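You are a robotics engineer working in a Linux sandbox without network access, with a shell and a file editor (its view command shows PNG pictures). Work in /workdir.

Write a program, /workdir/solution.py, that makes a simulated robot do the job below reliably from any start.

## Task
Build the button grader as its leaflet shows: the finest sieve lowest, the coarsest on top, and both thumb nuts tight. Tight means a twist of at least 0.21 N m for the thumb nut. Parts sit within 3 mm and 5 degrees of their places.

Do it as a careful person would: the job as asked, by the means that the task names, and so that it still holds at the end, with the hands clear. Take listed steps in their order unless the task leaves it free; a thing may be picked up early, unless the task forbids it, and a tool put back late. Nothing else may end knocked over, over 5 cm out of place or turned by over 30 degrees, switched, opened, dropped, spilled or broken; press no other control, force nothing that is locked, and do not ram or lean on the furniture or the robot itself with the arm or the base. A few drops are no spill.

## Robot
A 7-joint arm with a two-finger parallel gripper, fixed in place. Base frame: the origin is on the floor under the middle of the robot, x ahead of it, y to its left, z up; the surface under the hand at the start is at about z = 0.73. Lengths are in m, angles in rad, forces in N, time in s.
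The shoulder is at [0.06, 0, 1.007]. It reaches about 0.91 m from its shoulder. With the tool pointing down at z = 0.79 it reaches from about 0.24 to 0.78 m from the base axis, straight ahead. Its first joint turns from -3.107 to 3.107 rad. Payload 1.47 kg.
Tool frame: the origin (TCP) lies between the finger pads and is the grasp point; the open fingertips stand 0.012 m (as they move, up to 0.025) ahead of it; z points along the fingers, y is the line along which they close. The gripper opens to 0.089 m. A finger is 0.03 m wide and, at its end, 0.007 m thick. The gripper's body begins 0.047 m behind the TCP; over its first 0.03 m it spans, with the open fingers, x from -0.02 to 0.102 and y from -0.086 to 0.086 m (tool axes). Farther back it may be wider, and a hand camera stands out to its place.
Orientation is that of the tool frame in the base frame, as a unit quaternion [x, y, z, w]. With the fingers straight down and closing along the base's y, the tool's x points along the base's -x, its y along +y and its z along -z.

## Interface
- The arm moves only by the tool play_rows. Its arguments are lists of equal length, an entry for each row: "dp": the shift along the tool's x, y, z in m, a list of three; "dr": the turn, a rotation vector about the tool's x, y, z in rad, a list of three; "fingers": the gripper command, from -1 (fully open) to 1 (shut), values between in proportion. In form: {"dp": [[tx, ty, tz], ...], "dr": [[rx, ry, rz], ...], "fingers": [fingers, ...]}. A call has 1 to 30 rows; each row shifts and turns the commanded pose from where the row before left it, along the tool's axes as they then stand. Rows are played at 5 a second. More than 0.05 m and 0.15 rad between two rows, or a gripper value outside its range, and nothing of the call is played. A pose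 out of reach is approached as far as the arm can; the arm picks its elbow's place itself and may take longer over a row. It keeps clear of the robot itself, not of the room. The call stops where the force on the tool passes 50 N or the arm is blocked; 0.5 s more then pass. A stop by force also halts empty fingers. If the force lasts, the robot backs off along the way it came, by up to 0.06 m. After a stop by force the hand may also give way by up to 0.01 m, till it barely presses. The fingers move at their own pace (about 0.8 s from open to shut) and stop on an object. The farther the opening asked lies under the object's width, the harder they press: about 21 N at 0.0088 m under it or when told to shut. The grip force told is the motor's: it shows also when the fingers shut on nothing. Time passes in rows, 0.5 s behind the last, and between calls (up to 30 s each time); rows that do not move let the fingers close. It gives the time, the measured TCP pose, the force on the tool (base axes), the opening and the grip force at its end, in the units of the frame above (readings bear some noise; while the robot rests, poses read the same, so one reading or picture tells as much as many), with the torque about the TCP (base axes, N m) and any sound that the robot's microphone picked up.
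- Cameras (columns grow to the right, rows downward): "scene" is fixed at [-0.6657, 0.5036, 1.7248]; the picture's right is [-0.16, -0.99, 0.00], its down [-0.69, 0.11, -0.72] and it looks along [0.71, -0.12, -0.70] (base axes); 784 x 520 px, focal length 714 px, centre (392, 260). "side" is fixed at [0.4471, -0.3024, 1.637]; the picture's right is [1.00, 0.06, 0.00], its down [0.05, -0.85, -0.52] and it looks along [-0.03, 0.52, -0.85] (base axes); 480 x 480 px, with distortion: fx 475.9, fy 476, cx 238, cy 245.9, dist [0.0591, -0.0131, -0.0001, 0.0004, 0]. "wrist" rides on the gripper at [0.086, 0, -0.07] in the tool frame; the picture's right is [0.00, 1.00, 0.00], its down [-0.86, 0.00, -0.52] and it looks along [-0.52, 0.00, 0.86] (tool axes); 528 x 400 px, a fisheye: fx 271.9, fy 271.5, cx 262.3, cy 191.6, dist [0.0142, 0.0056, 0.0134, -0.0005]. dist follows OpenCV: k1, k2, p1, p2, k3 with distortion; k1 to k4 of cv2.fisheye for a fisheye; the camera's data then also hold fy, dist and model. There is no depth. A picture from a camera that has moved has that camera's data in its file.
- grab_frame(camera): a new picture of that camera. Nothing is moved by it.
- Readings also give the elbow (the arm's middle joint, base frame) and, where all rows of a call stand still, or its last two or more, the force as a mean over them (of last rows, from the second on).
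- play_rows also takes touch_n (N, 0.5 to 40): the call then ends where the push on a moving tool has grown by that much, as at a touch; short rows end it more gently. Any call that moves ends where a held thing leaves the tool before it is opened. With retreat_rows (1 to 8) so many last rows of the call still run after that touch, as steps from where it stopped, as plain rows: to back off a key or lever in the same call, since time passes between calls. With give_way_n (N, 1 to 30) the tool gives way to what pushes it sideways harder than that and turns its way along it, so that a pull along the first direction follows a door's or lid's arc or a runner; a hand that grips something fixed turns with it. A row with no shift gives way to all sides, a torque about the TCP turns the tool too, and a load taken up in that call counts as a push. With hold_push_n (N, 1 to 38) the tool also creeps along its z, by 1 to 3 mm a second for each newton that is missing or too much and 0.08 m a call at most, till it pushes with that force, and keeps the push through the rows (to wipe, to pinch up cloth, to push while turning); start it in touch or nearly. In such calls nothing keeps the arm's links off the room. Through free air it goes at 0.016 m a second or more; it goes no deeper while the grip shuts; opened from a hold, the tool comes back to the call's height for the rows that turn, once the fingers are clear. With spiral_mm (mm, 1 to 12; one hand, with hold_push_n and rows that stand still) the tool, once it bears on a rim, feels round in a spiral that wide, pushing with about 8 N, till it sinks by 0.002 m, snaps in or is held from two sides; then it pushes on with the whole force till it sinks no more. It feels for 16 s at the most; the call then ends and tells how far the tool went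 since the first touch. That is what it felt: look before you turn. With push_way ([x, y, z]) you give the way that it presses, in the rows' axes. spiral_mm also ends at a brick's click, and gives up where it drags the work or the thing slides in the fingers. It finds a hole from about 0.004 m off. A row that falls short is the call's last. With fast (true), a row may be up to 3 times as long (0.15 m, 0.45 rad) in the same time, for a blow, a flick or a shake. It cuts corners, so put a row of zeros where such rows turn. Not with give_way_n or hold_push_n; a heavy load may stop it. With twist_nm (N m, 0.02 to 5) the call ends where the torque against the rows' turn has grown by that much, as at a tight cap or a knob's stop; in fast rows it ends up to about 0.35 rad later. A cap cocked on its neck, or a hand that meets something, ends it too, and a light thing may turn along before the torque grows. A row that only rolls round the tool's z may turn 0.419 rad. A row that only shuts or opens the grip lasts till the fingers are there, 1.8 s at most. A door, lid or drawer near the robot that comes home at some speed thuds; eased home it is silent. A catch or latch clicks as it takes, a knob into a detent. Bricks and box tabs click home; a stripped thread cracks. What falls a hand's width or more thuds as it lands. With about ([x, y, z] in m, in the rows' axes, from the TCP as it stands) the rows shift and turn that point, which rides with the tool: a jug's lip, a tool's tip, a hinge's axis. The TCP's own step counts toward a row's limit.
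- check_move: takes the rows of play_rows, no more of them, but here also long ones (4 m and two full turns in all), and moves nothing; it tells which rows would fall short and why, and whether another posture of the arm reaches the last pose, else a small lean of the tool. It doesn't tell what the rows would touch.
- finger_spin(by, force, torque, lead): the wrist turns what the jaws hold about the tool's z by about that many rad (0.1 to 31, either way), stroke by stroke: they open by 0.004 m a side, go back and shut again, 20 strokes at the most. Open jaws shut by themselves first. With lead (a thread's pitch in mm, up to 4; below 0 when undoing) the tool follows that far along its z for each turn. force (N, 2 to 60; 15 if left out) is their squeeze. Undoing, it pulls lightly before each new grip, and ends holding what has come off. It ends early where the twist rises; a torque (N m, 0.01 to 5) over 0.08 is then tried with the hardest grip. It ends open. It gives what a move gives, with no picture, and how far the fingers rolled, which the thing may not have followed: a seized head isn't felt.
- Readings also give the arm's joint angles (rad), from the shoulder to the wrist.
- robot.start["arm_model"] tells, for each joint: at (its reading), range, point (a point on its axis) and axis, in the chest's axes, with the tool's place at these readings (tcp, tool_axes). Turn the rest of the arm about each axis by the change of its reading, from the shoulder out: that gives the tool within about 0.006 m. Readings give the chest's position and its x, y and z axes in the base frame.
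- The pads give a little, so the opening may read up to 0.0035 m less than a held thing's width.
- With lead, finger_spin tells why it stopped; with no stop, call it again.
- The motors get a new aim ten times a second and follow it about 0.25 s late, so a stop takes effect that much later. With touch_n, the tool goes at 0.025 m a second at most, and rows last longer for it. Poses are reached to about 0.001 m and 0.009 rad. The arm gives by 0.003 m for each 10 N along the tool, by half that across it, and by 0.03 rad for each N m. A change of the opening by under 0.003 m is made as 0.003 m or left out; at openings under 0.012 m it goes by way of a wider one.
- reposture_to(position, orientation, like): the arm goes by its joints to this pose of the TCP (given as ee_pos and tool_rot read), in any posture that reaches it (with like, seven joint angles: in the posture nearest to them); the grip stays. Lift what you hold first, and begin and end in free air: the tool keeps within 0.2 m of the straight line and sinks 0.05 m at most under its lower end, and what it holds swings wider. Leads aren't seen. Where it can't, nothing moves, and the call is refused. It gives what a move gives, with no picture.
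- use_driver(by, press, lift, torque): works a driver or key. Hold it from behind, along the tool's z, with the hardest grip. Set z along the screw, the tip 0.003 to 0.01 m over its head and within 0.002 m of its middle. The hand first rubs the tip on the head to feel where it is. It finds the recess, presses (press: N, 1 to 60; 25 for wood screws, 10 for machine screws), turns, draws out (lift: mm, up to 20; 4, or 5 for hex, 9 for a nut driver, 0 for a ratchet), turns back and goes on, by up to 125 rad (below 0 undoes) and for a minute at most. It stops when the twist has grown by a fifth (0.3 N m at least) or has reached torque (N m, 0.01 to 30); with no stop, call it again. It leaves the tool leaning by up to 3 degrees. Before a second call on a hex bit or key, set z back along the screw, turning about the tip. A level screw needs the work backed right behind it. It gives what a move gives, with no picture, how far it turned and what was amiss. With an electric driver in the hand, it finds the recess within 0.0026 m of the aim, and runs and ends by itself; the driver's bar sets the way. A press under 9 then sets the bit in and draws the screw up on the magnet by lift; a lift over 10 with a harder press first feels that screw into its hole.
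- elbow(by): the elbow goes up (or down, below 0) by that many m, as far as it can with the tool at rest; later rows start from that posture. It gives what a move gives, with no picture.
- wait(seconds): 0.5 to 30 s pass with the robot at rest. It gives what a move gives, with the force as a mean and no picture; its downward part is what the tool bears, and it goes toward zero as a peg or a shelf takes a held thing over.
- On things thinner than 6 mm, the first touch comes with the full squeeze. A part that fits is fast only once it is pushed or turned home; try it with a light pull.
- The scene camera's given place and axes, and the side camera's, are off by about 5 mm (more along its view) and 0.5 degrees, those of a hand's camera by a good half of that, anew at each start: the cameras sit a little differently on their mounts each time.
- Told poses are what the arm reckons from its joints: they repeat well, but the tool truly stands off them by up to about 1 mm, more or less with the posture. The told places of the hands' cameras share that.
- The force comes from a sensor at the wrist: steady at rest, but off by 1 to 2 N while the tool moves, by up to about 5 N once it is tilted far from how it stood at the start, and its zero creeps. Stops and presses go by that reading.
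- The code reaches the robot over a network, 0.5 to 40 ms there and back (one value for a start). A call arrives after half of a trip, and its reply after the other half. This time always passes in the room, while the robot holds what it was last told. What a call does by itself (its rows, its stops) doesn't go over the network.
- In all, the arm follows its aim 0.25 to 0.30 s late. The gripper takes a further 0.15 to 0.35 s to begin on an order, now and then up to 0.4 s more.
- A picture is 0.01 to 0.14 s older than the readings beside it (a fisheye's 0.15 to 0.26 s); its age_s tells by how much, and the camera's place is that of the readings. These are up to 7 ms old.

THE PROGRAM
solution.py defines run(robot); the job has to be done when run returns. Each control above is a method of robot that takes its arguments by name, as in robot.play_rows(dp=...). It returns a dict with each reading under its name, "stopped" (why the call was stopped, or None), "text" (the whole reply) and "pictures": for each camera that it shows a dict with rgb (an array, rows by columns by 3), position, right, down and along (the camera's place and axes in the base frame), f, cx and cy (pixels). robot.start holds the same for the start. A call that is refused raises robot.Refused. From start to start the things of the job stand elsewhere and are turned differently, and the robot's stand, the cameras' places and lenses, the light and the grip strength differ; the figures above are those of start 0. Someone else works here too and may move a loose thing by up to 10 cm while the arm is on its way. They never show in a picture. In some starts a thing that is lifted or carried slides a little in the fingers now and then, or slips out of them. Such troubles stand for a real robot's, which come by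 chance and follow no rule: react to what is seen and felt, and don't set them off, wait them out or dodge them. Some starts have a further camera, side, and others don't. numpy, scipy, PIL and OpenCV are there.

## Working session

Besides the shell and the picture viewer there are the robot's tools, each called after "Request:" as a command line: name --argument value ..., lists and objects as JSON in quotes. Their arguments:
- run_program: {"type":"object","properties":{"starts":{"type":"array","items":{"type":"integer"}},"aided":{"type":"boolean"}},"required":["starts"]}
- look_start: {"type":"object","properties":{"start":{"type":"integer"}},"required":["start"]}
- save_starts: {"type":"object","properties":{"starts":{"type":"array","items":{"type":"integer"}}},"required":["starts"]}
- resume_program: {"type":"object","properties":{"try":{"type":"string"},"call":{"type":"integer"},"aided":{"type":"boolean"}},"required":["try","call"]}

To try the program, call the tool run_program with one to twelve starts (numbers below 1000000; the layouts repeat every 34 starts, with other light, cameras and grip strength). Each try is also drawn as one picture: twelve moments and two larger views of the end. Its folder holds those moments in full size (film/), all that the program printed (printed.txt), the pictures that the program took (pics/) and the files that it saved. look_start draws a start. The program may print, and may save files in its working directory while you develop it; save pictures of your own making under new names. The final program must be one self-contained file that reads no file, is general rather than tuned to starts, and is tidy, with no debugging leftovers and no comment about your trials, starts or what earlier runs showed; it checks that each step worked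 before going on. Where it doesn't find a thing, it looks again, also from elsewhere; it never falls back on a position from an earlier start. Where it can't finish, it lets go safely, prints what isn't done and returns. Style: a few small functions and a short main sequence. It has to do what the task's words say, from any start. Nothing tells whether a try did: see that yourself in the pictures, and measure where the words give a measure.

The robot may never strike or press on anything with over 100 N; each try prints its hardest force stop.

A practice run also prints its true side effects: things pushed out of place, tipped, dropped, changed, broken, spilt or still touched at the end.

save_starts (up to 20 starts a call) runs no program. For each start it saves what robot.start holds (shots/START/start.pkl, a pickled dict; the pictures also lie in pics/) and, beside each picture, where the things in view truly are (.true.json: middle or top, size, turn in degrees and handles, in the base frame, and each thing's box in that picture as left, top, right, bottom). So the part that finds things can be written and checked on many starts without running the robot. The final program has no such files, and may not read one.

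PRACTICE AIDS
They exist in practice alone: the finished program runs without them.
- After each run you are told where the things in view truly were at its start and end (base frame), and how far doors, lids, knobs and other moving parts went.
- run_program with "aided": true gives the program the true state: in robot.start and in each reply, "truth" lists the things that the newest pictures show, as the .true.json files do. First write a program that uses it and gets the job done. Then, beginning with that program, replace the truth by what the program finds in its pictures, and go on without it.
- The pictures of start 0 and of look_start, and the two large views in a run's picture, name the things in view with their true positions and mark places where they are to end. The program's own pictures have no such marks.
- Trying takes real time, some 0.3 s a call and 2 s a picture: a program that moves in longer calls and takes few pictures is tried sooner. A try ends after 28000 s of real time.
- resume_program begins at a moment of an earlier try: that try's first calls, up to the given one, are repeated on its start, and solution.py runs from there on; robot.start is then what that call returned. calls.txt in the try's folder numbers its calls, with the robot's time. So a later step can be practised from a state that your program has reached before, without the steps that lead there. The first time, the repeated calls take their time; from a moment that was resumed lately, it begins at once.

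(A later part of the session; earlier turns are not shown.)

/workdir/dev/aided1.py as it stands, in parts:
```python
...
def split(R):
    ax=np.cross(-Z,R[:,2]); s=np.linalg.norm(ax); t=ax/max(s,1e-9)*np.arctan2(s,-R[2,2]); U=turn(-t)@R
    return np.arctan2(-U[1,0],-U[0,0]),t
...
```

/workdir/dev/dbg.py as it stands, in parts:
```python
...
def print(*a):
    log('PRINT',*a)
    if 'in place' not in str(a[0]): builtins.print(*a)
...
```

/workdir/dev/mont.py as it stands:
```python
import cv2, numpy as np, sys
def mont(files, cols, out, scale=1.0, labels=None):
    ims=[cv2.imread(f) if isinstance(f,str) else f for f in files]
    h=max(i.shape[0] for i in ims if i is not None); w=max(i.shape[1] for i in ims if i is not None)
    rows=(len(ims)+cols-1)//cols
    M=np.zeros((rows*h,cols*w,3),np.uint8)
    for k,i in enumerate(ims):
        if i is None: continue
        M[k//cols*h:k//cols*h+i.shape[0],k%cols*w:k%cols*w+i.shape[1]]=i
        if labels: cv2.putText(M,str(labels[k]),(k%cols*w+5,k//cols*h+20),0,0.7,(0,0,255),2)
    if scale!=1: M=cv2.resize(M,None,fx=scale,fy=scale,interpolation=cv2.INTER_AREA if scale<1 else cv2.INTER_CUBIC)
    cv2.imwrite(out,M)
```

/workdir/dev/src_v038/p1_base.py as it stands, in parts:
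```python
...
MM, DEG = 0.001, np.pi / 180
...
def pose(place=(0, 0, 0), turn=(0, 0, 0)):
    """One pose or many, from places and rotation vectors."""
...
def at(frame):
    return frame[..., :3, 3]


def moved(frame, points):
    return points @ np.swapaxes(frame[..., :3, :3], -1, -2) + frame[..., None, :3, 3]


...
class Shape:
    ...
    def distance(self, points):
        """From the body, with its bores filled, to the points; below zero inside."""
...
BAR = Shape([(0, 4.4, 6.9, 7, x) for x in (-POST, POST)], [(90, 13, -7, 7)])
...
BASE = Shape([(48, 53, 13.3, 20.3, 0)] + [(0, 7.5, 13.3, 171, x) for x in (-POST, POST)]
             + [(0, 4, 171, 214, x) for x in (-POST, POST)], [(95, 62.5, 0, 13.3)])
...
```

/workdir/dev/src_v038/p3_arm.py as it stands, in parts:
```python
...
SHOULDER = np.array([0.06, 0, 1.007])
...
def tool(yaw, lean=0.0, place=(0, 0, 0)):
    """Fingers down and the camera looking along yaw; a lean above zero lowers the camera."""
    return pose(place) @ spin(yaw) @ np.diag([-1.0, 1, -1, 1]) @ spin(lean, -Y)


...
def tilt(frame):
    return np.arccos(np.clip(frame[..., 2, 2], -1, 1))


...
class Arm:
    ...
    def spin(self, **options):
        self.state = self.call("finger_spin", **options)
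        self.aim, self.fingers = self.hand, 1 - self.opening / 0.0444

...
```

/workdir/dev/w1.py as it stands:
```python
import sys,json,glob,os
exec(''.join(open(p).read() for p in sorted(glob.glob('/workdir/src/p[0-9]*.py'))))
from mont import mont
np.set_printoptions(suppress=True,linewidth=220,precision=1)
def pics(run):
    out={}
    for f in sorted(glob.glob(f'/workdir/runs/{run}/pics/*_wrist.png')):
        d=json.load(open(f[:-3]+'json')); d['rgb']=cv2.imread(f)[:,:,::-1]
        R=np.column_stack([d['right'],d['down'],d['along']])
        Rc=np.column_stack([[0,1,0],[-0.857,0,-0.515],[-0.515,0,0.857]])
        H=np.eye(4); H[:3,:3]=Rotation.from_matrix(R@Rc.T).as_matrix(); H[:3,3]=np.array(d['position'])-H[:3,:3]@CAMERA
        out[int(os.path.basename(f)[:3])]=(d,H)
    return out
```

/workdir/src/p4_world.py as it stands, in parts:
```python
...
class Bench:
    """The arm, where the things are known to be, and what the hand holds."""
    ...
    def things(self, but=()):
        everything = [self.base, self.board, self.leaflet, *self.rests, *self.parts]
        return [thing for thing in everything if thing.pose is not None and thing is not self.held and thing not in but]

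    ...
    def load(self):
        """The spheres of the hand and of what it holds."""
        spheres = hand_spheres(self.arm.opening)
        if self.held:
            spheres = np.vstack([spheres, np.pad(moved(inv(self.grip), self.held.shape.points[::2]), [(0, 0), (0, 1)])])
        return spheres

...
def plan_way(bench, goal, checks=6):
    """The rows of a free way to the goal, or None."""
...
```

View /workdir/dev/a.png

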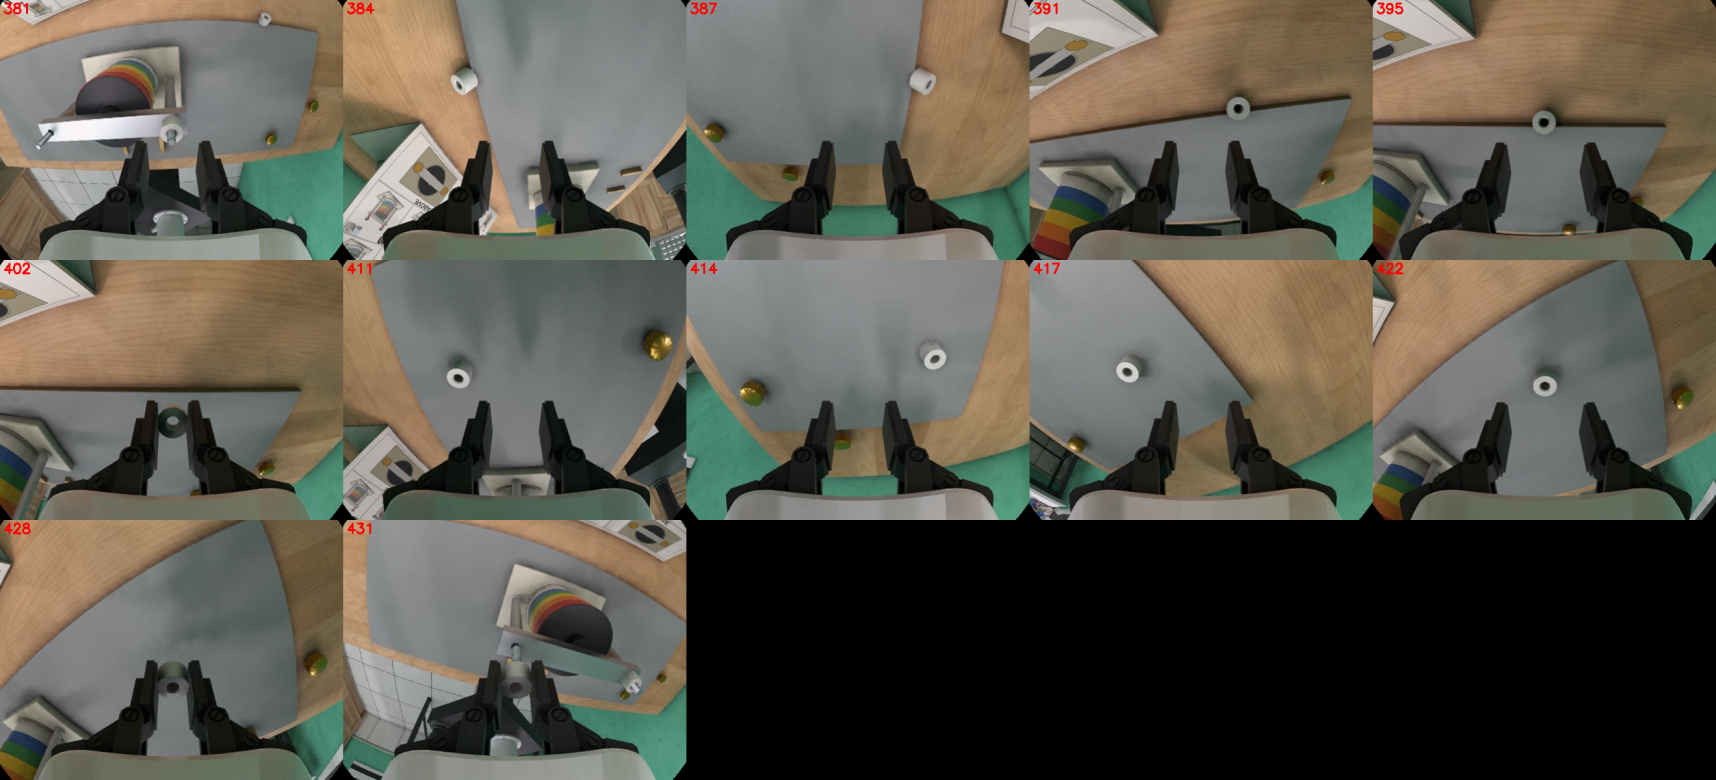

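```bash
cd /workdir/dev; cat > w4.py <<'E'
exec(open('/workdir/dev/w1.py').read())
P=pics('053_start3415'); base=pose([0.389,0.389,0.739],Z*-45*DEG)
class R:
    def __init__(s,H,w): s.start={'ee_pos':at(H),'tool_rot':Rotation.from_matrix(H[:3,:3]).as_quat(),'width':w}
    def check_move(s,**k): return {}
def mk(H,w):
    b=Bench(R(H,w)); b.base.pose=base; b.board.pose=pose([0.354,0.354,0.73],Z*-45*DEG)
    for p in b.parts[:9]: p.pose=base@p.seat; p.placed=True
    return b
def show(b,goal):
    rows=plan_way(b,goal); L=inv(base)@rows; sp=b.load()
    for r,l in zip(rows,L):
        pts=moved(r,sp[:,:3]); g=[(t.shape.distance(moved(inv(t.pose),pts))-sp[:,3]) for t in b.things()]; i,j=np.unravel_index(np.argmin(g),np.shape(g))
        print(at(l)*1000,'yaw %.0f'%(np.arctan2(l[1,0],l[0,0])/DEG),'gap %.0f'%(g[i][j]*1000),b.things()[i].name,sp[j]*1000)
    print(len(rows))
if __name__=='__main__':
    b=mk(P[428][1],0.022); b.held=b.parts[9]; b.grip=tool(0,0,[0,0,0.0195])
    show(b,P[431][1])
    b=mk(P[381][1],0.036); show(b,P[384][1])
E
python w4.py
```

```text
[301.8  39.5  98.8] yaw 60 gap 71 board [  0.  -11.   27.5   0. ]
[301.8  39.5 129.9] yaw 60 gap 102 board [  0.  -11.   27.5   0. ]
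[301.8  39.5 161. ] yaw 60 gap 133 board [  0.  -11.   27.5   0. ]
[301.8  39.5 161. ] yaw 60 gap 133 board [  0.  -11.   27.5   0. ]
[301.8  39.5 161. ] yaw 67 gap 133 board [-8.3  7.2 27.5  0. ]
[301.8  39.5 161. ] yaw 74 gap 133 board [-8.3  7.2 27.5  0. ]
[301.8  39.5 161. ] yaw 80 gap 133 board [-8.3  7.2 27.5  0. ]
[301.8  39.5 161. ] yaw 87 gap 133 board [-8.3  7.2 27.5  0. ]
[301.8  39.5 161. ] yaw 94 gap 133 board [-8.3  7.2 27.5  0. ]
[301.8  39.5 161. ] yaw 100 gap 133 board [-8.3  7.2 27.5  0. ]
[301.8  39.5 161. ] yaw 107 gap 133 board [-8.3  7.2 27.5  0. ]
[301.8  39.5 161. ] yaw 107 gap 133 board [-8.3  7.2 27.5  0. ]
[301.8  39.5 192.4] yaw 107 gap 162 clamp bar [  0.  -49.7 -49.3  13. ]
[301.8  39.5 223.7] yaw 107 gap 173 right collar [  0.  -49.7 -49.3  13. ]
[301.8  39.5 255.1] yaw 107 gap 187 base [  0.  -49.7 -49.3  13. ]
[301.8  39.5 255.1] yaw 107 gap 187 base [  0.  -49.7 -49.3  13. ]
[267.5  36.  255.1] yaw 107 gap 157 base [  0.  -49.7 -49.3  13. ]
[233.2  32.6 255.1] yaw 107 gap 128 clamp bar [ 15.  -24.   16.8   0. ]
[198.9  29.1 255.1] yaw 107 gap 97 clamp bar [ 15.  -24.   16.8   0. ]
[164.6  25.7 255.1] yaw 107 gap 70 clamp bar [ 15.  -18.   24.8   0. ]
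[130.4  22.2 255.1] yaw 107 gap 40 base [ -7.5 -24.   16.8   0. ]
[ 96.1  18.8 255.1] yaw 107 gap 17 base [-15.  -18.   24.8   0. ]
[ 61.8  15.3 255.1] yaw 107 gap 15 base [-10.9   1.6  27.5   0. ]
[ 27.5  11.9 255.1] yaw 107 gap 27 base [-15.   18.   24.8   0. ]
[ -6.8   8.4 255.1] yaw 107 gap 42 clamp bar [-8.3  7.2 27.5  0. ]
[-41.1   4.9 255.1] yaw 107 gap 20 base [  7.5 -18.   24.8   0. ]
[-75.3   1.5 255.1] yaw 107 gap 14 base [-4.4  1.2 27.5  0. ]
[-75.3   1.5 255.1] yaw 107 gap 14 base [-4.4  1.2 27.5  0. ]
28
[ 86.9  12.1 267.8] yaw 80 gap 30 base [-15.  -18.   24.1   0. ]
[ 99.5  16.4 267.8] yaw 73 gap 31 base [-15.  -18.   24.1   0. ]
[112.   20.8 267.8] yaw 67 gap 34 base [-15.  -25.   24.1   0. ]
[124.5  25.1 267.8] yaw 60 gap 42 base [-15.  -25.   24.1   0. ]
[137.   29.5 267.8] yaw 54 gap 53 base [-15.  -25.   24.1   0. ]
[149.5  33.8 267.8] yaw 47 gap 65 base [-15.  -25.   24.1   0. ]
[162.   38.2 267.8] yaw 41 gap 75 clamp bar [-15.  -25.   24.1   0. ]
[174.6  42.6 267.8] yaw 34 gap 84 clamp bar [-15.  -25.   24.1   0. ]
[187.1  46.9 267.8] yaw 28 gap 93 clamp bar [-15.  -25.   24.1   0. ]
[199.6  51.3 267.8] yaw 21 gap 104 clamp bar [-15.  -25.   24.1   0. ]
[212.1  55.6 267.8] yaw 15 gap 116 clamp bar [-15.  -25.   24.1   0. ]
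[224.6  60.  267.8] yaw 8 gap 129 clamp bar [-15.  -25.   24.1   0. ]
[237.1  64.3 267.8] yaw 2 gap 142 clamp bar [-15.  -25.   24.1   0. ]
[249.7  68.7 267.8] yaw -5 gap 151 clamp bar [-15.   25.   24.1   0. ]
[249.7  68.7 267.8] yaw -5 gap 151 clamp bar [-15.   25.   24.1   0. ]
[249.7  68.7 234.4] yaw -5 gap 140 clamp bar [-15.   25.   24.1   0. ]
[249.7  68.7 200.9] yaw -5 gap 137 clamp bar [-15.   25.   24.1   0. ]
[249.7  68.7 167.5] yaw -5 gap 139 clamp bar [-15.   25.   24.1   0. ]
[249.7  68.7 134. ] yaw -5 gap 107 board [ 15.  -25.   24.1   0. ]
[249.7  68.7 100.6] yaw -5 gap 73 board [ 15.  -25.   24.1   0. ]
[249.7  68.7 100.6] yaw -5 gap 73 board [ 15.  -25.   24.1   0. ]
21
```

```bash
cd /workdir; cat > solution.py <<'E'
def run(robot):
    s = robot.start
    print({k: s[k] for k in ("ee_pos", "elbow", "joint angles", "ft_force", "stopped")})
    r = robot.grab_frame(camera="scene")
    for t in r["truth"]:
        if "cover" in t["name"] or "red" in t["name"] or "base" in t["name"]:
            print(t["name"], t["centre"])
E
```

```text
(no output)
```

Request:
resume_program --try "053_start3415" --call 360 --aided true

```text
start 3415: the program ran to its end; ended at 639 s after 1 calls; force stops 0; side effects: grader collar1 is still touched; picture: runs/054_start3415/film.png
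truly, at the start (base frame, m): catch pan middle [0.671, 0.161, 0.753], turned 128.0 degrees; blue sieve middle [0.163, 0.419, 0.753], turned 140.0 degrees; green sieve middle [0.537, 0.276, 0.753], turned -45.0 degrees; yellow sieve middle [0.18, 0.633, 0.753], turned -45.0 degrees; orange sieve middle [0.438, 0.2, 0.753], turned 46.0 degrees; red sieve middle [0.276, 0.537, 0.753], turned -45.0 degrees; sieve cover middle [0.019, 0.531, 0.753], turned -67.0 degrees; clamp bar middle [0.279, 0.279, 0.758], turned -45.0 degrees; spacer collar middle [0.711, 0.264, 0.738], turned -15.0 degrees; spacer collar middle [0.661, 0.284, 0.743], turned -109.0 degrees; thumb nut middle [0.504, 0.045, 0.749], turned -163.0 degrees; thumb nut middle [0.653, 0.017, 0.74], turned 43.0 degrees; grader board middle [0.354, 0.354, 0.74], turned -45.0 degrees; grader base middle [0.389, 0.389, 0.846], turned -45.0 degrees
truly, at the end (base frame, m): catch pan middle [0.389, 0.389, 0.769], turned -113.0 degrees; blue sieve middle [0.389, 0.389, 0.79], turned -45.0 degrees; green sieve middle [0.39, 0.389, 0.811], turned -45.0 degrees; yellow sieve middle [0.389, 0.389, 0.832], turned -45.0 degrees; orange sieve middle [0.389, 0.39, 0.853], turned -45.0 degrees; red sieve middle [0.389, 0.39, 0.874], turned -45.0 degrees; sieve cover middle [0.389, 0.389, 0.895], turned -112.0 degrees; clamp bar middle [0.39, 0.389, 0.917], turned -45.0 degrees; spacer collar middle [0.442, 0.337, 0.932], turned -3.0 degrees; spacer collar middle [0.662, 0.284, 0.783], turned -115.0 degrees; thumb nut middle [0.504, 0.045, 0.749], turned -163.0 degrees; thumb nut middle [0.653, 0.017, 0.74], turned 43.0 degrees; grader base middle [0.389, 0.389, 0.846], turned -45.0 degrees; button grader leaflet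 middle [0.577, 0.592, 0.863], turned -40.0 degrees; grader board middle [0.354, 0.354, 0.74], turned -45.0 degrees
{'ee_pos': [0.6651, 0.2874, 0.8051], 'elbow': [0.2899, 0.1479, 1.1242], 'joint angles': [0.635, 0.998, -0.339, 1.025, 0.262, 1.244, -0.454], 'ft_force': [0.4, -0.2, -0.2], 'stopped': None}
red sieve [0.389, 0.39, 0.874]
sieve cover [0.389, 0.389, 0.895]
grader base [0.389, 0.389, 0.846]
```

Request:
resume_program --try "053_start3415" --call 385 --aided true

```text
start 3415: the program ran to its end; ended at 681 s after 1 calls; force stops 0; side effects: grader collar1 is still touched; picture: runs/055_start3415/film.png
truly, at the start (base frame, m): catch pan middle [0.671, 0.161, 0.753], turned 128.0 degrees; blue sieve middle [0.163, 0.419, 0.753], turned 140.0 degrees; green sieve middle [0.537, 0.276, 0.753], turned -45.0 degrees; yellow sieve middle [0.18, 0.633, 0.753], turned -45.0 degrees; orange sieve middle [0.438, 0.2, 0.753], turned 46.0 degrees; red sieve middle [0.276, 0.537, 0.753], turned -45.0 degrees; sieve cover middle [0.019, 0.531, 0.753], turned -67.0 degrees; clamp bar middle [0.279, 0.279, 0.758], turned -45.0 degrees; spacer collar middle [0.711, 0.264, 0.738], turned -15.0 degrees; spacer collar middle [0.661, 0.284, 0.743], turned -109.0 degrees; thumb nut middle [0.504, 0.045, 0.749], turned -163.0 degrees; thumb nut middle [0.653, 0.017, 0.74], turned 43.0 degrees; grader board middle [0.354, 0.354, 0.74], turned -45.0 degrees; grader base middle [0.389, 0.389, 0.846], turned -45.0 degrees
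truly, at the end (base frame, m): catch pan middle [0.388, 0.388, 0.769], turned -112.0 degrees; blue sieve middle [0.389, 0.389, 0.79], turned -45.0 degrees; green sieve middle [0.39, 0.39, 0.811], turned -45.0 degrees; yellow sieve middle [0.39, 0.391, 0.832], turned -44.0 degrees; orange sieve middle [0.391, 0.392, 0.853], turned -44.0 degrees; red sieve middle [0.392, 0.393, 0.874], turned -44.0 degrees; sieve cover middle [0.393, 0.394, 0.895], turned -112.0 degrees; clamp bar middle [0.389, 0.389, 0.917], turned -45.0 degrees; spacer collar middle [0.441, 0.336, 0.932], turned 39.0 degrees; spacer collar middle [0.63, 0.204, 0.786], turned 166.0 degrees; thumb nut middle [0.504, 0.045, 0.749], turned -163.0 degrees; thumb nut middle [0.653, 0.017, 0.74], turned 43.0 degrees; grader base middle [0.389, 0.389, 0.846], turned -45.0 degrees; grader board middle [0.354, 0.354, 0.74], turned -45.0 degrees; button grader leaflet middle [0.577, 0.592, 0.863], turned -40.0 degrees
{'ee_pos': [0.6303, 0.2037, 0.8067], 'elbow': [0.2389, 0.1419, 1.1982], 'joint angles': [0.798, 0.721, -0.569, 1.613, 0.452, 0.939, -0.192], 'ft_force': [0.2, -0.3, 0.0], 'stopped': None}
red sieve [0.392, 0.393, 0.874]
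sieve cover [0.393, 0.394, 0.895]
grader base [0.389, 0.389, 0.846]
```

Request:
resume_program --try "053_start3415" --call 369 --aided true

```text
start 3415: the program ran to its end; ended at 654 s after 1 calls; force stops 0; side effects: none; picture: runs/056_start3415/film.png
truly, at the start (base frame, m): catch pan middle [0.671, 0.161, 0.753], turned 128.0 degrees; blue sieve middle [0.163, 0.419, 0.753], turned 140.0 degrees; green sieve middle [0.537, 0.276, 0.753], turned -45.0 degrees; yellow sieve middle [0.18, 0.633, 0.753], turned -45.0 degrees; orange sieve middle [0.438, 0.2, 0.753], turned 46.0 degrees; red sieve middle [0.276, 0.537, 0.753], turned -45.0 degrees; sieve cover middle [0.019, 0.531, 0.753], turned -67.0 degrees; clamp bar middle [0.279, 0.279, 0.758], turned -45.0 degrees; spacer collar middle [0.711, 0.264, 0.738], turned -15.0 degrees; spacer collar middle [0.661, 0.284, 0.743], turned -109.0 degrees; thumb nut middle [0.504, 0.045, 0.749], turned -163.0 degrees; thumb nut middle [0.653, 0.017, 0.74], turned 43.0 degrees; grader board middle [0.354, 0.354, 0.74], turned -45.0 degrees; grader base middle [0.389, 0.389, 0.846], turned -45.0 degrees
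truly, at the end (base frame, m): catch pan middle [0.388, 0.388, 0.769], turned -112.0 degrees; blue sieve middle [0.389, 0.389, 0.79], turned -45.0 degrees; green sieve middle [0.39, 0.39, 0.811], turned -45.0 degrees; yellow sieve middle [0.39, 0.391, 0.832], turned -44.0 degrees; orange sieve middle [0.391, 0.392, 0.853], turned -44.0 degrees; red sieve middle [0.392, 0.393, 0.874], turned -44.0 degrees; sieve cover middle [0.393, 0.394, 0.895], turned -112.0 degrees; clamp bar middle [0.389, 0.389, 0.917], turned -45.0 degrees; spacer collar middle [0.441, 0.336, 0.932], turned 39.0 degrees; spacer collar middle [0.63, 0.204, 0.747], turned 166.0 degrees; thumb nut middle [0.504, 0.045, 0.749], turned -163.0 degrees; thumb nut middle [0.653, 0.017, 0.74], turned 43.0 degrees; grader base middle [0.389, 0.389, 0.846], turned -45.0 degrees; grader board middle [0.354, 0.354, 0.74], turned -45.0 degrees; button grader leaflet middle [0.577, 0.592, 0.863], turned -40.0 degrees
{'ee_pos': [0.5881, 0.1713, 0.8217], 'elbow': [0.2109, 0.1399, 1.2222], 'joint angles': [0.927, 0.627, -0.754, 1.791, 0.599, 1.0, 0.766], 'ft_force': [0.4, -0.2, 0.1], 'stopped': None}
red sieve [0.392, 0.393, 0.874]
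sieve cover [0.393, 0.394, 0.895]
grader base [0.389, 0.389, 0.846]
```

Request:
resume_program --try "053_start3415" --call 363 --aided true

```text
start 3415: the program ran to its end; ended at 647 s after 1 calls; force stops 0; side effects: grader board is still touched; grader collar1 is still touched; picture: runs/057_start3415/film.png
truly, at the start (base frame, m): catch pan middle [0.671, 0.161, 0.753], turned 128.0 degrees; blue sieve middle [0.163, 0.419, 0.753], turned 140.0 degrees; green sieve middle [0.537, 0.276, 0.753], turned -45.0 degrees; yellow sieve middle [0.18, 0.633, 0.753], turned -45.0 degrees; orange sieve middle [0.438, 0.2, 0.753], turned 46.0 degrees; red sieve middle [0.276, 0.537, 0.753], turned -45.0 degrees; sieve cover middle [0.019, 0.531, 0.753], turned -67.0 degrees; clamp bar middle [0.279, 0.279, 0.758], turned -45.0 degrees; spacer collar middle [0.711, 0.264, 0.738], turned -15.0 degrees; spacer collar middle [0.661, 0.284, 0.743], turned -109.0 degrees; thumb nut middle [0.504, 0.045, 0.749], turned -163.0 degrees; thumb nut middle [0.653, 0.017, 0.74], turned 43.0 degrees; grader board middle [0.354, 0.354, 0.74], turned -45.0 degrees; grader base middle [0.389, 0.389, 0.846], turned -45.0 degrees
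truly, at the end (base frame, m): catch pan middle [0.388, 0.388, 0.769], turned -112.0 degrees; blue sieve middle [0.389, 0.389, 0.79], turned -45.0 degrees; green sieve middle [0.39, 0.39, 0.811], turned -45.0 degrees; yellow sieve middle [0.39, 0.391, 0.832], turned -44.0 degrees; orange sieve middle [0.391, 0.392, 0.853], turned -44.0 degrees; red sieve middle [0.392, 0.393, 0.874], turned -44.0 degrees; sieve cover middle [0.393, 0.394, 0.895], turned -112.0 degrees; clamp bar middle [0.389, 0.389, 0.917], turned -45.0 degrees; spacer collar middle [0.441, 0.336, 0.932], turned 39.0 degrees; spacer collar middle [0.63, 0.204, 0.748], turned 166.0 degrees; thumb nut middle [0.504, 0.045, 0.749], turned -163.0 degrees; thumb nut middle [0.653, 0.017, 0.74], turned 43.0 degrees; grader base middle [0.389, 0.389, 0.846], turned -45.0 degrees; grader board middle [0.354, 0.354, 0.74], turned -45.0 degrees; button grader leaflet middle [0.577, 0.592, 0.863], turned -40.0 degrees
{'ee_pos': [0.6214, 0.209, 0.7685], 'elbow': [0.1619, 0.233, 1.1629], 'joint angles': [1.319, 0.902, -0.888, 1.991, 0.389, 0.291, 0.894], 'ft_force': [-0.6, 0.2, 1.4], 'stopped': "stopped in row 9: the force on the tool changed by as much as was asked; the commanded pose now lies on the row's line, as far along as the tool got"}
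red sieve [0.392, 0.393, 0.874]
sieve cover [0.393, 0.394, 0.895]
grader base [0.389, 0.389, 0.846]
```

View /workdir/runs/057_start3415/film.png

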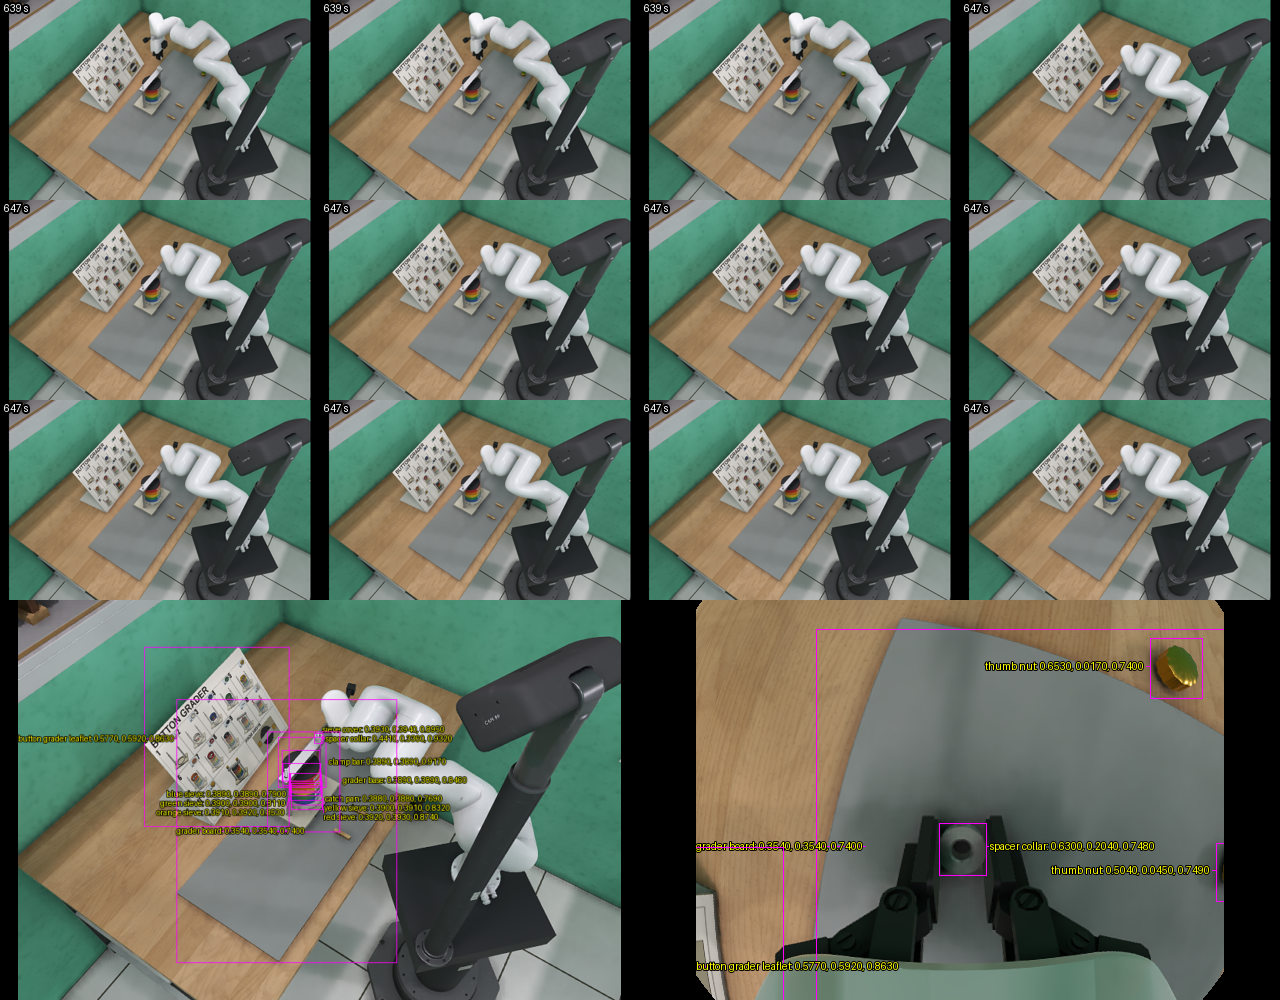

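```bash
cd /workdir; python - <<'E'
import pickle,glob,numpy as np
f=sorted(glob.glob('shots/*/start.pkl'))[0]
s=pickle.load(open(f,'rb')); print(f); m=s['arm_model']
for k,v in m.items():
    if k=='joints':
        for j in v: print(j)
    else: print(k,v)
print(s['elbow'],s['joint angles'],s['ee_pos'])
E
```

```text
shots/0/start.pkl
at [0.7196, -0.22131, -0.05533, 1.97711, -0.01344, 1.38666, -2.47366]
range [[-3.05433, 3.05433], [-2.02458, 2.05949], [-3.05433, 3.05433], [-0.05236, 3.15905], [-3.05433, 3.05433], [-1.65806, 3.10669], [-3.05433, 3.05433]]
point [[0.06, 0.0, 0.0], [0.06, 0.0, 0.0], [0.0116, -0.0424, 0.2859], [0.052, -0.0109, 0.2974], [0.3281, 0.2057, 0.3104], [0.3281, 0.2057, 0.3104], [0.3878, 0.2526, 0.2133]]
axis [[0.0, 0.0, 1.0], [-0.6591, 0.7521, 0.0], [-0.1651, -0.1447, 0.9756], [-0.6174, 0.7866, 0.0122], [0.7718, 0.6086, -0.1843], [-0.6194, 0.7851, -0.001], [-0.0004, -0.0016, -1.0]]
slides [False, False, False, False, False, False, False]
tcp [0.3877, 0.2524, 0.0635]
tool_axes [[-1.0, 0.0, 0.0004], [0.0, 1.0, -0.0016], [-0.0004, -0.0016, -1.0]]
[0.0519, -0.011, 1.3039] [0.719, -0.222, -0.056, 1.977, -0.014, 1.388, -2.473] [0.3877, 0.2523, 1.0704]
```

```bash
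cd /workdir/dev; cat > w5.py <<'E'
exec(open('/workdir/dev/w1.py').read())
import pickle
M=pickle.load(open('/workdir/shots/0/start.pkl','rb'))['arm_model']
def fk(q):
    T=np.eye(4); pts=[]; axes=[]
    for k in range(7):
        p=np.array(M['point'][k])+[0,0,1.007]; a=np.array(M['axis'][k])
        pts.append(moved(T,p[None])[0]); axes.append(T[:3,:3]@a)
        T=T@pose(p)@spin(q[k]-M['at'][k],a/norm(a))@pose(-p)
    H=np.eye(4); H[:3,:3]=np.array(M['tool_axes']).T; H[:3,3]=np.array(M['tcp'])+[0,0,1.007]
    return np.array(pts),np.array(axes),T@H
if __name__=='__main__':
    base=pose([0.389,0.389,0.739],Z*-45*DEG)
    pts,ax,H=fk([1.319, 0.902, -0.888, 1.991, 0.389, 0.291, 0.894])
    L=moved(inv(base),pts); print(L*1000); print('tcp',at(H)*1000,'lean',180-tilt(H)/DEG)
    W=pts[5]; f=-ax[4]; a=ax[5]; print('f',f@base[:3,:3]*100,'a',a@base[:3,:3]*100)
    for s in (0,0.05,0.1,0.15,0.2,0.3):
        q=moved(inv(base),np.array([W+s*f+t*a for t in (-0.055,0,0.055)]))
        print(s,'base',BASE.distance(q)*1000,'bar',BAR.distance(q-[0,0,0.178])*1000)
    print('axis',[(z,round(1000*BAR.distance(moved(inv(base)@H,np.array([[0,0,z]]))-[0,0,0.178])[0])) for z in (-0.14,-0.18,-0.22,-0.26)])
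    J=pickle.load(open('joints.pkl','rb')); print(type(J),len(J),J[0])
E
python w5.py
```

```text
[[  42.4 -507.7  268. ]
 [  42.4 -507.7  268. ]
 [ -74.5 -309.8  449.7]
 [ -49.9 -271.4  423.7]
 [ 139.1  -66.2  210.5]
 [ 139.1  -66.2  210.5]
 [ 213.2   15.3  155.2]]
tcp [621.5 208.4 768.6] lean 33.05184575394725
f [-59.1 -39.2  70.5] a [-79.5  43.3 -42.5]
0 base [138.7  88.8  43.1] bar [104.9  58.9  29.4]
0.05 base [142.4  94.3  59. ] bar [128.1  94.8  61.5]
0.1 base [162.  121.6  96.2] bar [166.6 133.2  99.8]
0.15 base [192.7 160.1 141.4] bar [205.8 172.5 139.3]
0.2 base [230.2 203.5 170.8] bar [245.3 212.2 179.1]
0.3 base [315.6 277.2 241.8] bar [325.  292.1 259.2]
axis [(-0.14, 131), (-0.18, 107), (-0.22, 91), (-0.26, 90)]
<class 'list'> 1919 ('016_start19', 'find_base', array([[ 0.6, -0.7,  0.3,  0.3],
       [-0.7, -0.7, -0.3, -0.3],
       [ 0.4, -0. , -0.9,  1.1],
       [ 0. ,  0. ,  0. ,  1. ]]), array([-0.5, -0.7, -0.4,  2.4, -0.3,  1. ,  0.1]), array([-0.1,  0. ,  1.3]))
```

```bash
cd /workdir/dev; python -c "
import cv2,glob
f=sorted(glob.glob('/workdir/runs/057_start3415/film/*'))[-1]; print(f)
a=cv2.imread(f); print(a.shape)
b=cv2.imread(sorted(glob.glob('/workdir/runs/054_start3415/film/*'))[-1])
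import numpy as np
cv2.imwrite('a.png',np.hstack([cv2.resize(x[20:330,280:640],None,fx=2.2,fy=2.2,interpolation=cv2.INTER_CUBIC) for x in (a,b)]))
"
```

```text
/workdir/runs/057_start3415/film/11_647s.png
(400, 640, 3)
```

View /workdir/dev/a.png

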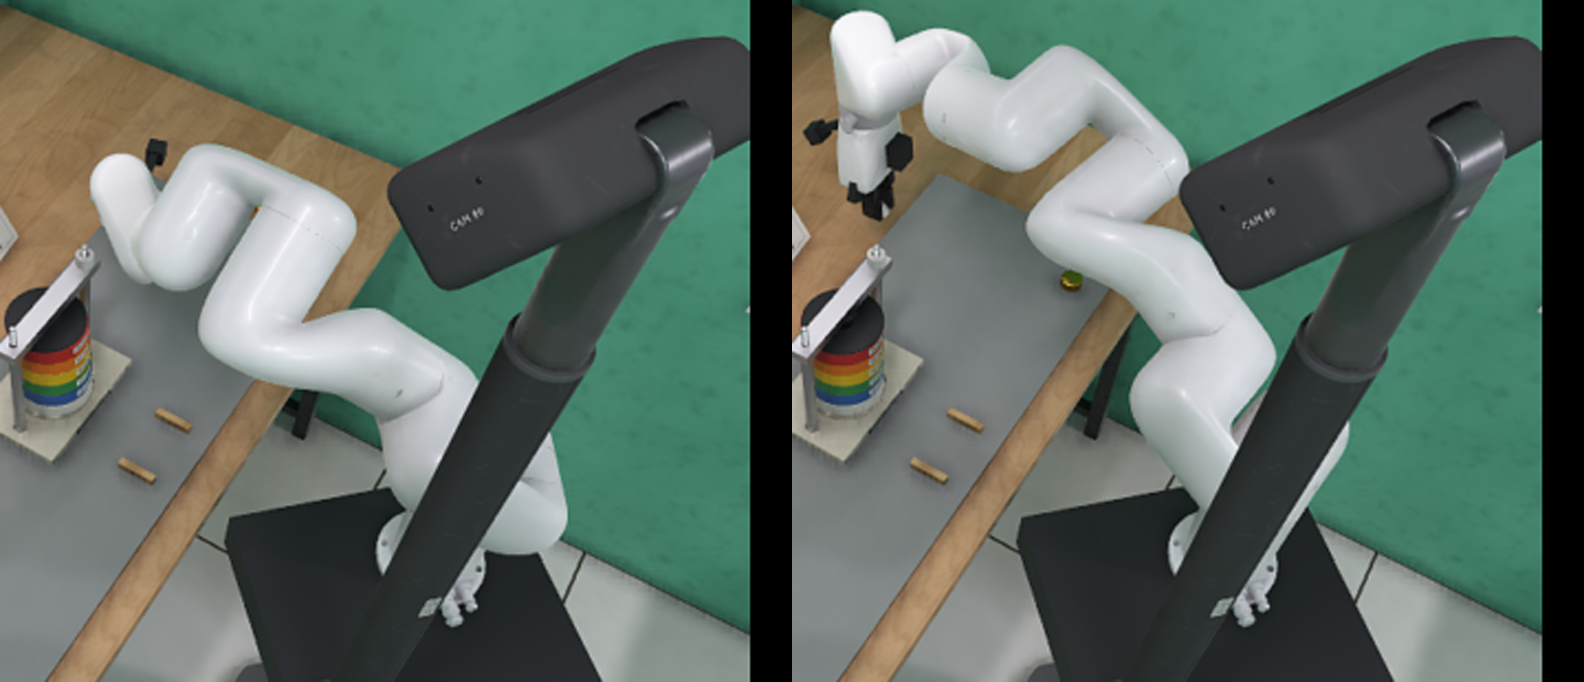

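```bash
cd /workdir/dev; cat > w6.py <<'E'
exec(open('/workdir/dev/w5.py').read().split("if __name__")[0])
J=pickle.load(open('joints.pkl','rb'))
J=[j for j in J if j[3][5]>0 and at(j[2])[2]<1.0]+[('3415','x',fk(q)[2],np.array(q),None) for q in ([1.319, 0.902, -0.888, 1.991, 0.389, 0.291, 0.894],)]
H=np.array([j[2] for j in J]); F=[fk(j[3]) for j in J]; W=np.array([f[0][5] for f in F]); f=np.array([-x[1][4] for x in F]); A=np.array([x[1][5] for x in F])
lean=180-tilt(H)/DEG; print(len(J),np.percentile(lean,[50,90,99,100]))
np.set_printoptions(precision=0)
def unit(v): return v/norm(v,axis=-1,keepdims=True)
way=H[:,:3,2]; P=at(H)-0.247*way
for up,share in itertools.product((0.15,0.2,0.25,0.3),(0,0.15,0.3)):
    E=SHOULDER+(P-SHOULDER)*share+up*Z
    d=E-P; u=unit(d-(d*way).sum(1)[:,None]*way); Wn=P+0.076*u
    e=norm(Wn-W,axis=1)*1000; e2=norm(Wn+0.15*unit(E-Wn)-W-0.15*f,axis=1)*1000
    e3=norm(P+0.076*unit(d)-W,axis=1)*1000
    s=lean>15
    print(up,share,'W',np.percentile(e,[50,90,99,100]),np.percentile(e[s],[50,90,100]),'last %.0f'%e[-1],'fore',np.percentile(e2,[50,90,99,100]),np.percentile(e2[s],[50,90,100]),'last %.0f'%e2[-1])
print(s.sum(), np.percentile(np.arcsin(f[:,2])/DEG,[0,1,10,50,90,100]))
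E
python w6.py
```

```text
1645 [ 1.7 13.3 20.8 34.5]
0.15 0 W [ 5. 19. 53. 64.] [14. 25. 62.] last 34 fore [ 86.  99. 155. 191.] [ 87. 101. 180.] last 117
0.15 0.15 W [ 5. 18. 53. 64.] [14. 24. 63.] last 36 fore [ 78.  87. 157. 192.] [ 78.  89. 181.] last 113
0.15 0.3 W [ 5. 18. 53. 64.] [12. 22. 64.] last 39 fore [ 64.  72. 157. 195.] [ 64.  75. 184.] last 108
0.2 0 W [ 5. 18. 53. 64.] [13. 22. 64.] last 38 fore [ 71.  81. 157. 193.] [ 71.  83. 183.] last 114
0.2 0.15 W [ 5. 17. 52. 65.] [11. 21. 65.] last 41 fore [ 58.  68. 158. 196.] [ 58.  70. 186.] last 110
0.2 0.3 W [ 5. 16. 52. 67.] [10. 20. 67.] last 45 fore [ 41.  54. 161. 203.] [ 42.  60. 191.] last 107
0.25 0 W [ 5. 17. 52. 66.] [11. 21. 66.] last 42 fore [ 55.  65. 158. 197.] [ 55.  68. 188.] last 112
0.25 0.15 W [ 5. 16. 52. 68.] [ 9. 20. 68.] last 46 fore [ 40.  54. 161. 202.] [ 41.  58. 192.] last 110
0.25 0.3 W [ 4. 15. 51. 70.] [ 7. 18. 70.] last 51 fore [ 23.  45. 165. 209.] [ 25.  50. 198.] last 109
0.3 0 W [ 5. 16. 52. 68.] [ 9. 19. 68.] last 46 fore [ 40.  54. 161. 201.] [ 41.  58. 192.] last 112
0.3 0.15 W [ 4. 15. 51. 70.] [ 7. 18. 70.] last 51 fore [ 26.  46. 164. 207.] [ 27.  50. 198.] last 111
0.3 0.3 W [ 4. 15. 52. 73.] [ 5. 16. 73.] last 57 fore [ 17.  47. 170. 214.] [ 22.  54. 206.] last 113
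104 [-9. -0. 19. 37. 50. 62.]
```

```bash
cd /workdir/dev; cat mkres.py; echo ----; cat next1.py; echo ----; cat ed.py; echo ---; grep -n "reachable(" ../src/*.py | cut -c1-170; cp -r ../src src_v052
```

```text
"""mkres.py body.py RUN:PIC ... : solution.py that restores the bench as it was at that picture and runs body(bench)."""
import sys,subprocess,re
from tv import *
body=sys.argv[1]; L=lambda T:None if T is None else np.array(T).tolist(); C=[]
for a in sys.argv[2:]:
    run,k=a.split(':'); s=shots(run)[int(k)]; w=s['world']
    C.append(dict(ee=L(s['state']['ee_pos']),fix=L(s['fix']),bal=L(s['balance']),things=[(n,L(T),pl) for n,T,pl in w['things']],held=w['held'],grip=L(w['grip']),fingers=1-s['state']['width']/.0444))
    grabs=[l.split()[0] for l in open(f'/workdir/runs/{run}/calls.txt') if 'grab_frame' in l]
    print(run,'call',grabs[int(k)])
open('res_tmp.py','w').write(f'''
CASES={C!r}
def restored(robot):
    c=min(CASES,key=lambda c:norm(np.subtract(c['ee'],robot.start['ee_pos'])))
    b=Bench(robot); Picture.correction=np.array(c['fix']); Picture.balance=np.float32(c['bal']); b.arm.fingers=float(np.clip(c['fingers'],-1,1))
    for t,(n,T,pl) in zip([b.base,b.board,b.leaflet,*b.rests,*b.parts],c['things']):
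        t.pose,t.placed=None if T is None else np.array(T),pl
        if n==c['held']: b.held=t; b.arm.fingers=1.0; b.grip=np.array(c['grip'])
    return b
'''+open(body).read()+'''
def run(robot): body(restored(robot))
''')
subprocess.run(['python','build.py','res_tmp.py','dbg.py'])
----
def body(b):
    p=[p for p in b.parts if not p.placed][0]
    install(b,p); b.arm.move(lifted(b.arm.aim,0.05))
----
import sys
def sub(f,a,b):
    p='/workdir/src/'+f; import glob; p=glob.glob(p+'*')[0]; s=open(p).read()
    assert s.count(a)==1,(f,s.count(a),a[:60])
    open(p,'w').write(s.replace(a,b))
def func(f,name,new):
    import glob,re
    p=glob.glob('/workdir/src/'+f+'*')[0]; s=open(p).read()
    m=re.search(r'^def '+name+r'\(.*?(?=^\S|\Z)',s,re.S|re.M); assert m,name
    tail='\n\n' if new else ''
    open(p,'w').write(s[:m.start()]+(new.strip('\n')+'\n' if new else '')+tail+s[m.end():])
---
../src/p3_arm.py:47:def reachable(hands):
../src/p4_world.py:94:        if key in tried or not reachable(corners[2:]).all():
../src/p4_world.py:131:    good = np.flatnonzero(reachable(hands) & (abs(np.arctan2(-x, z) - 20 * DEG) < 9 * DEG) & (abs(y / z) < 0.5) & (z > 0.13))
../src/p6_handle.py:61:    good = reachable(np.array([hands, above, front])).all(0) & (room > margin) & square(part.shape, grip)
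../src/p6_handle.py:74:    good = (tilt(hands) > 115 * DEG) & (contact > 0.45) & reachable(hands) & reachable(lifted(hands, 0.05))
../src/p6_handle.py:169:    good = reachable(hands) & (bench.clearance(hands, bench.load(), [bench.board]) > 8 * MM)
../src/p6_handle.py:201:        good = (reachable(course) & (bench.clearance(course, spheres, [part, bench.board]) > 5 * MM)).all(0)
```

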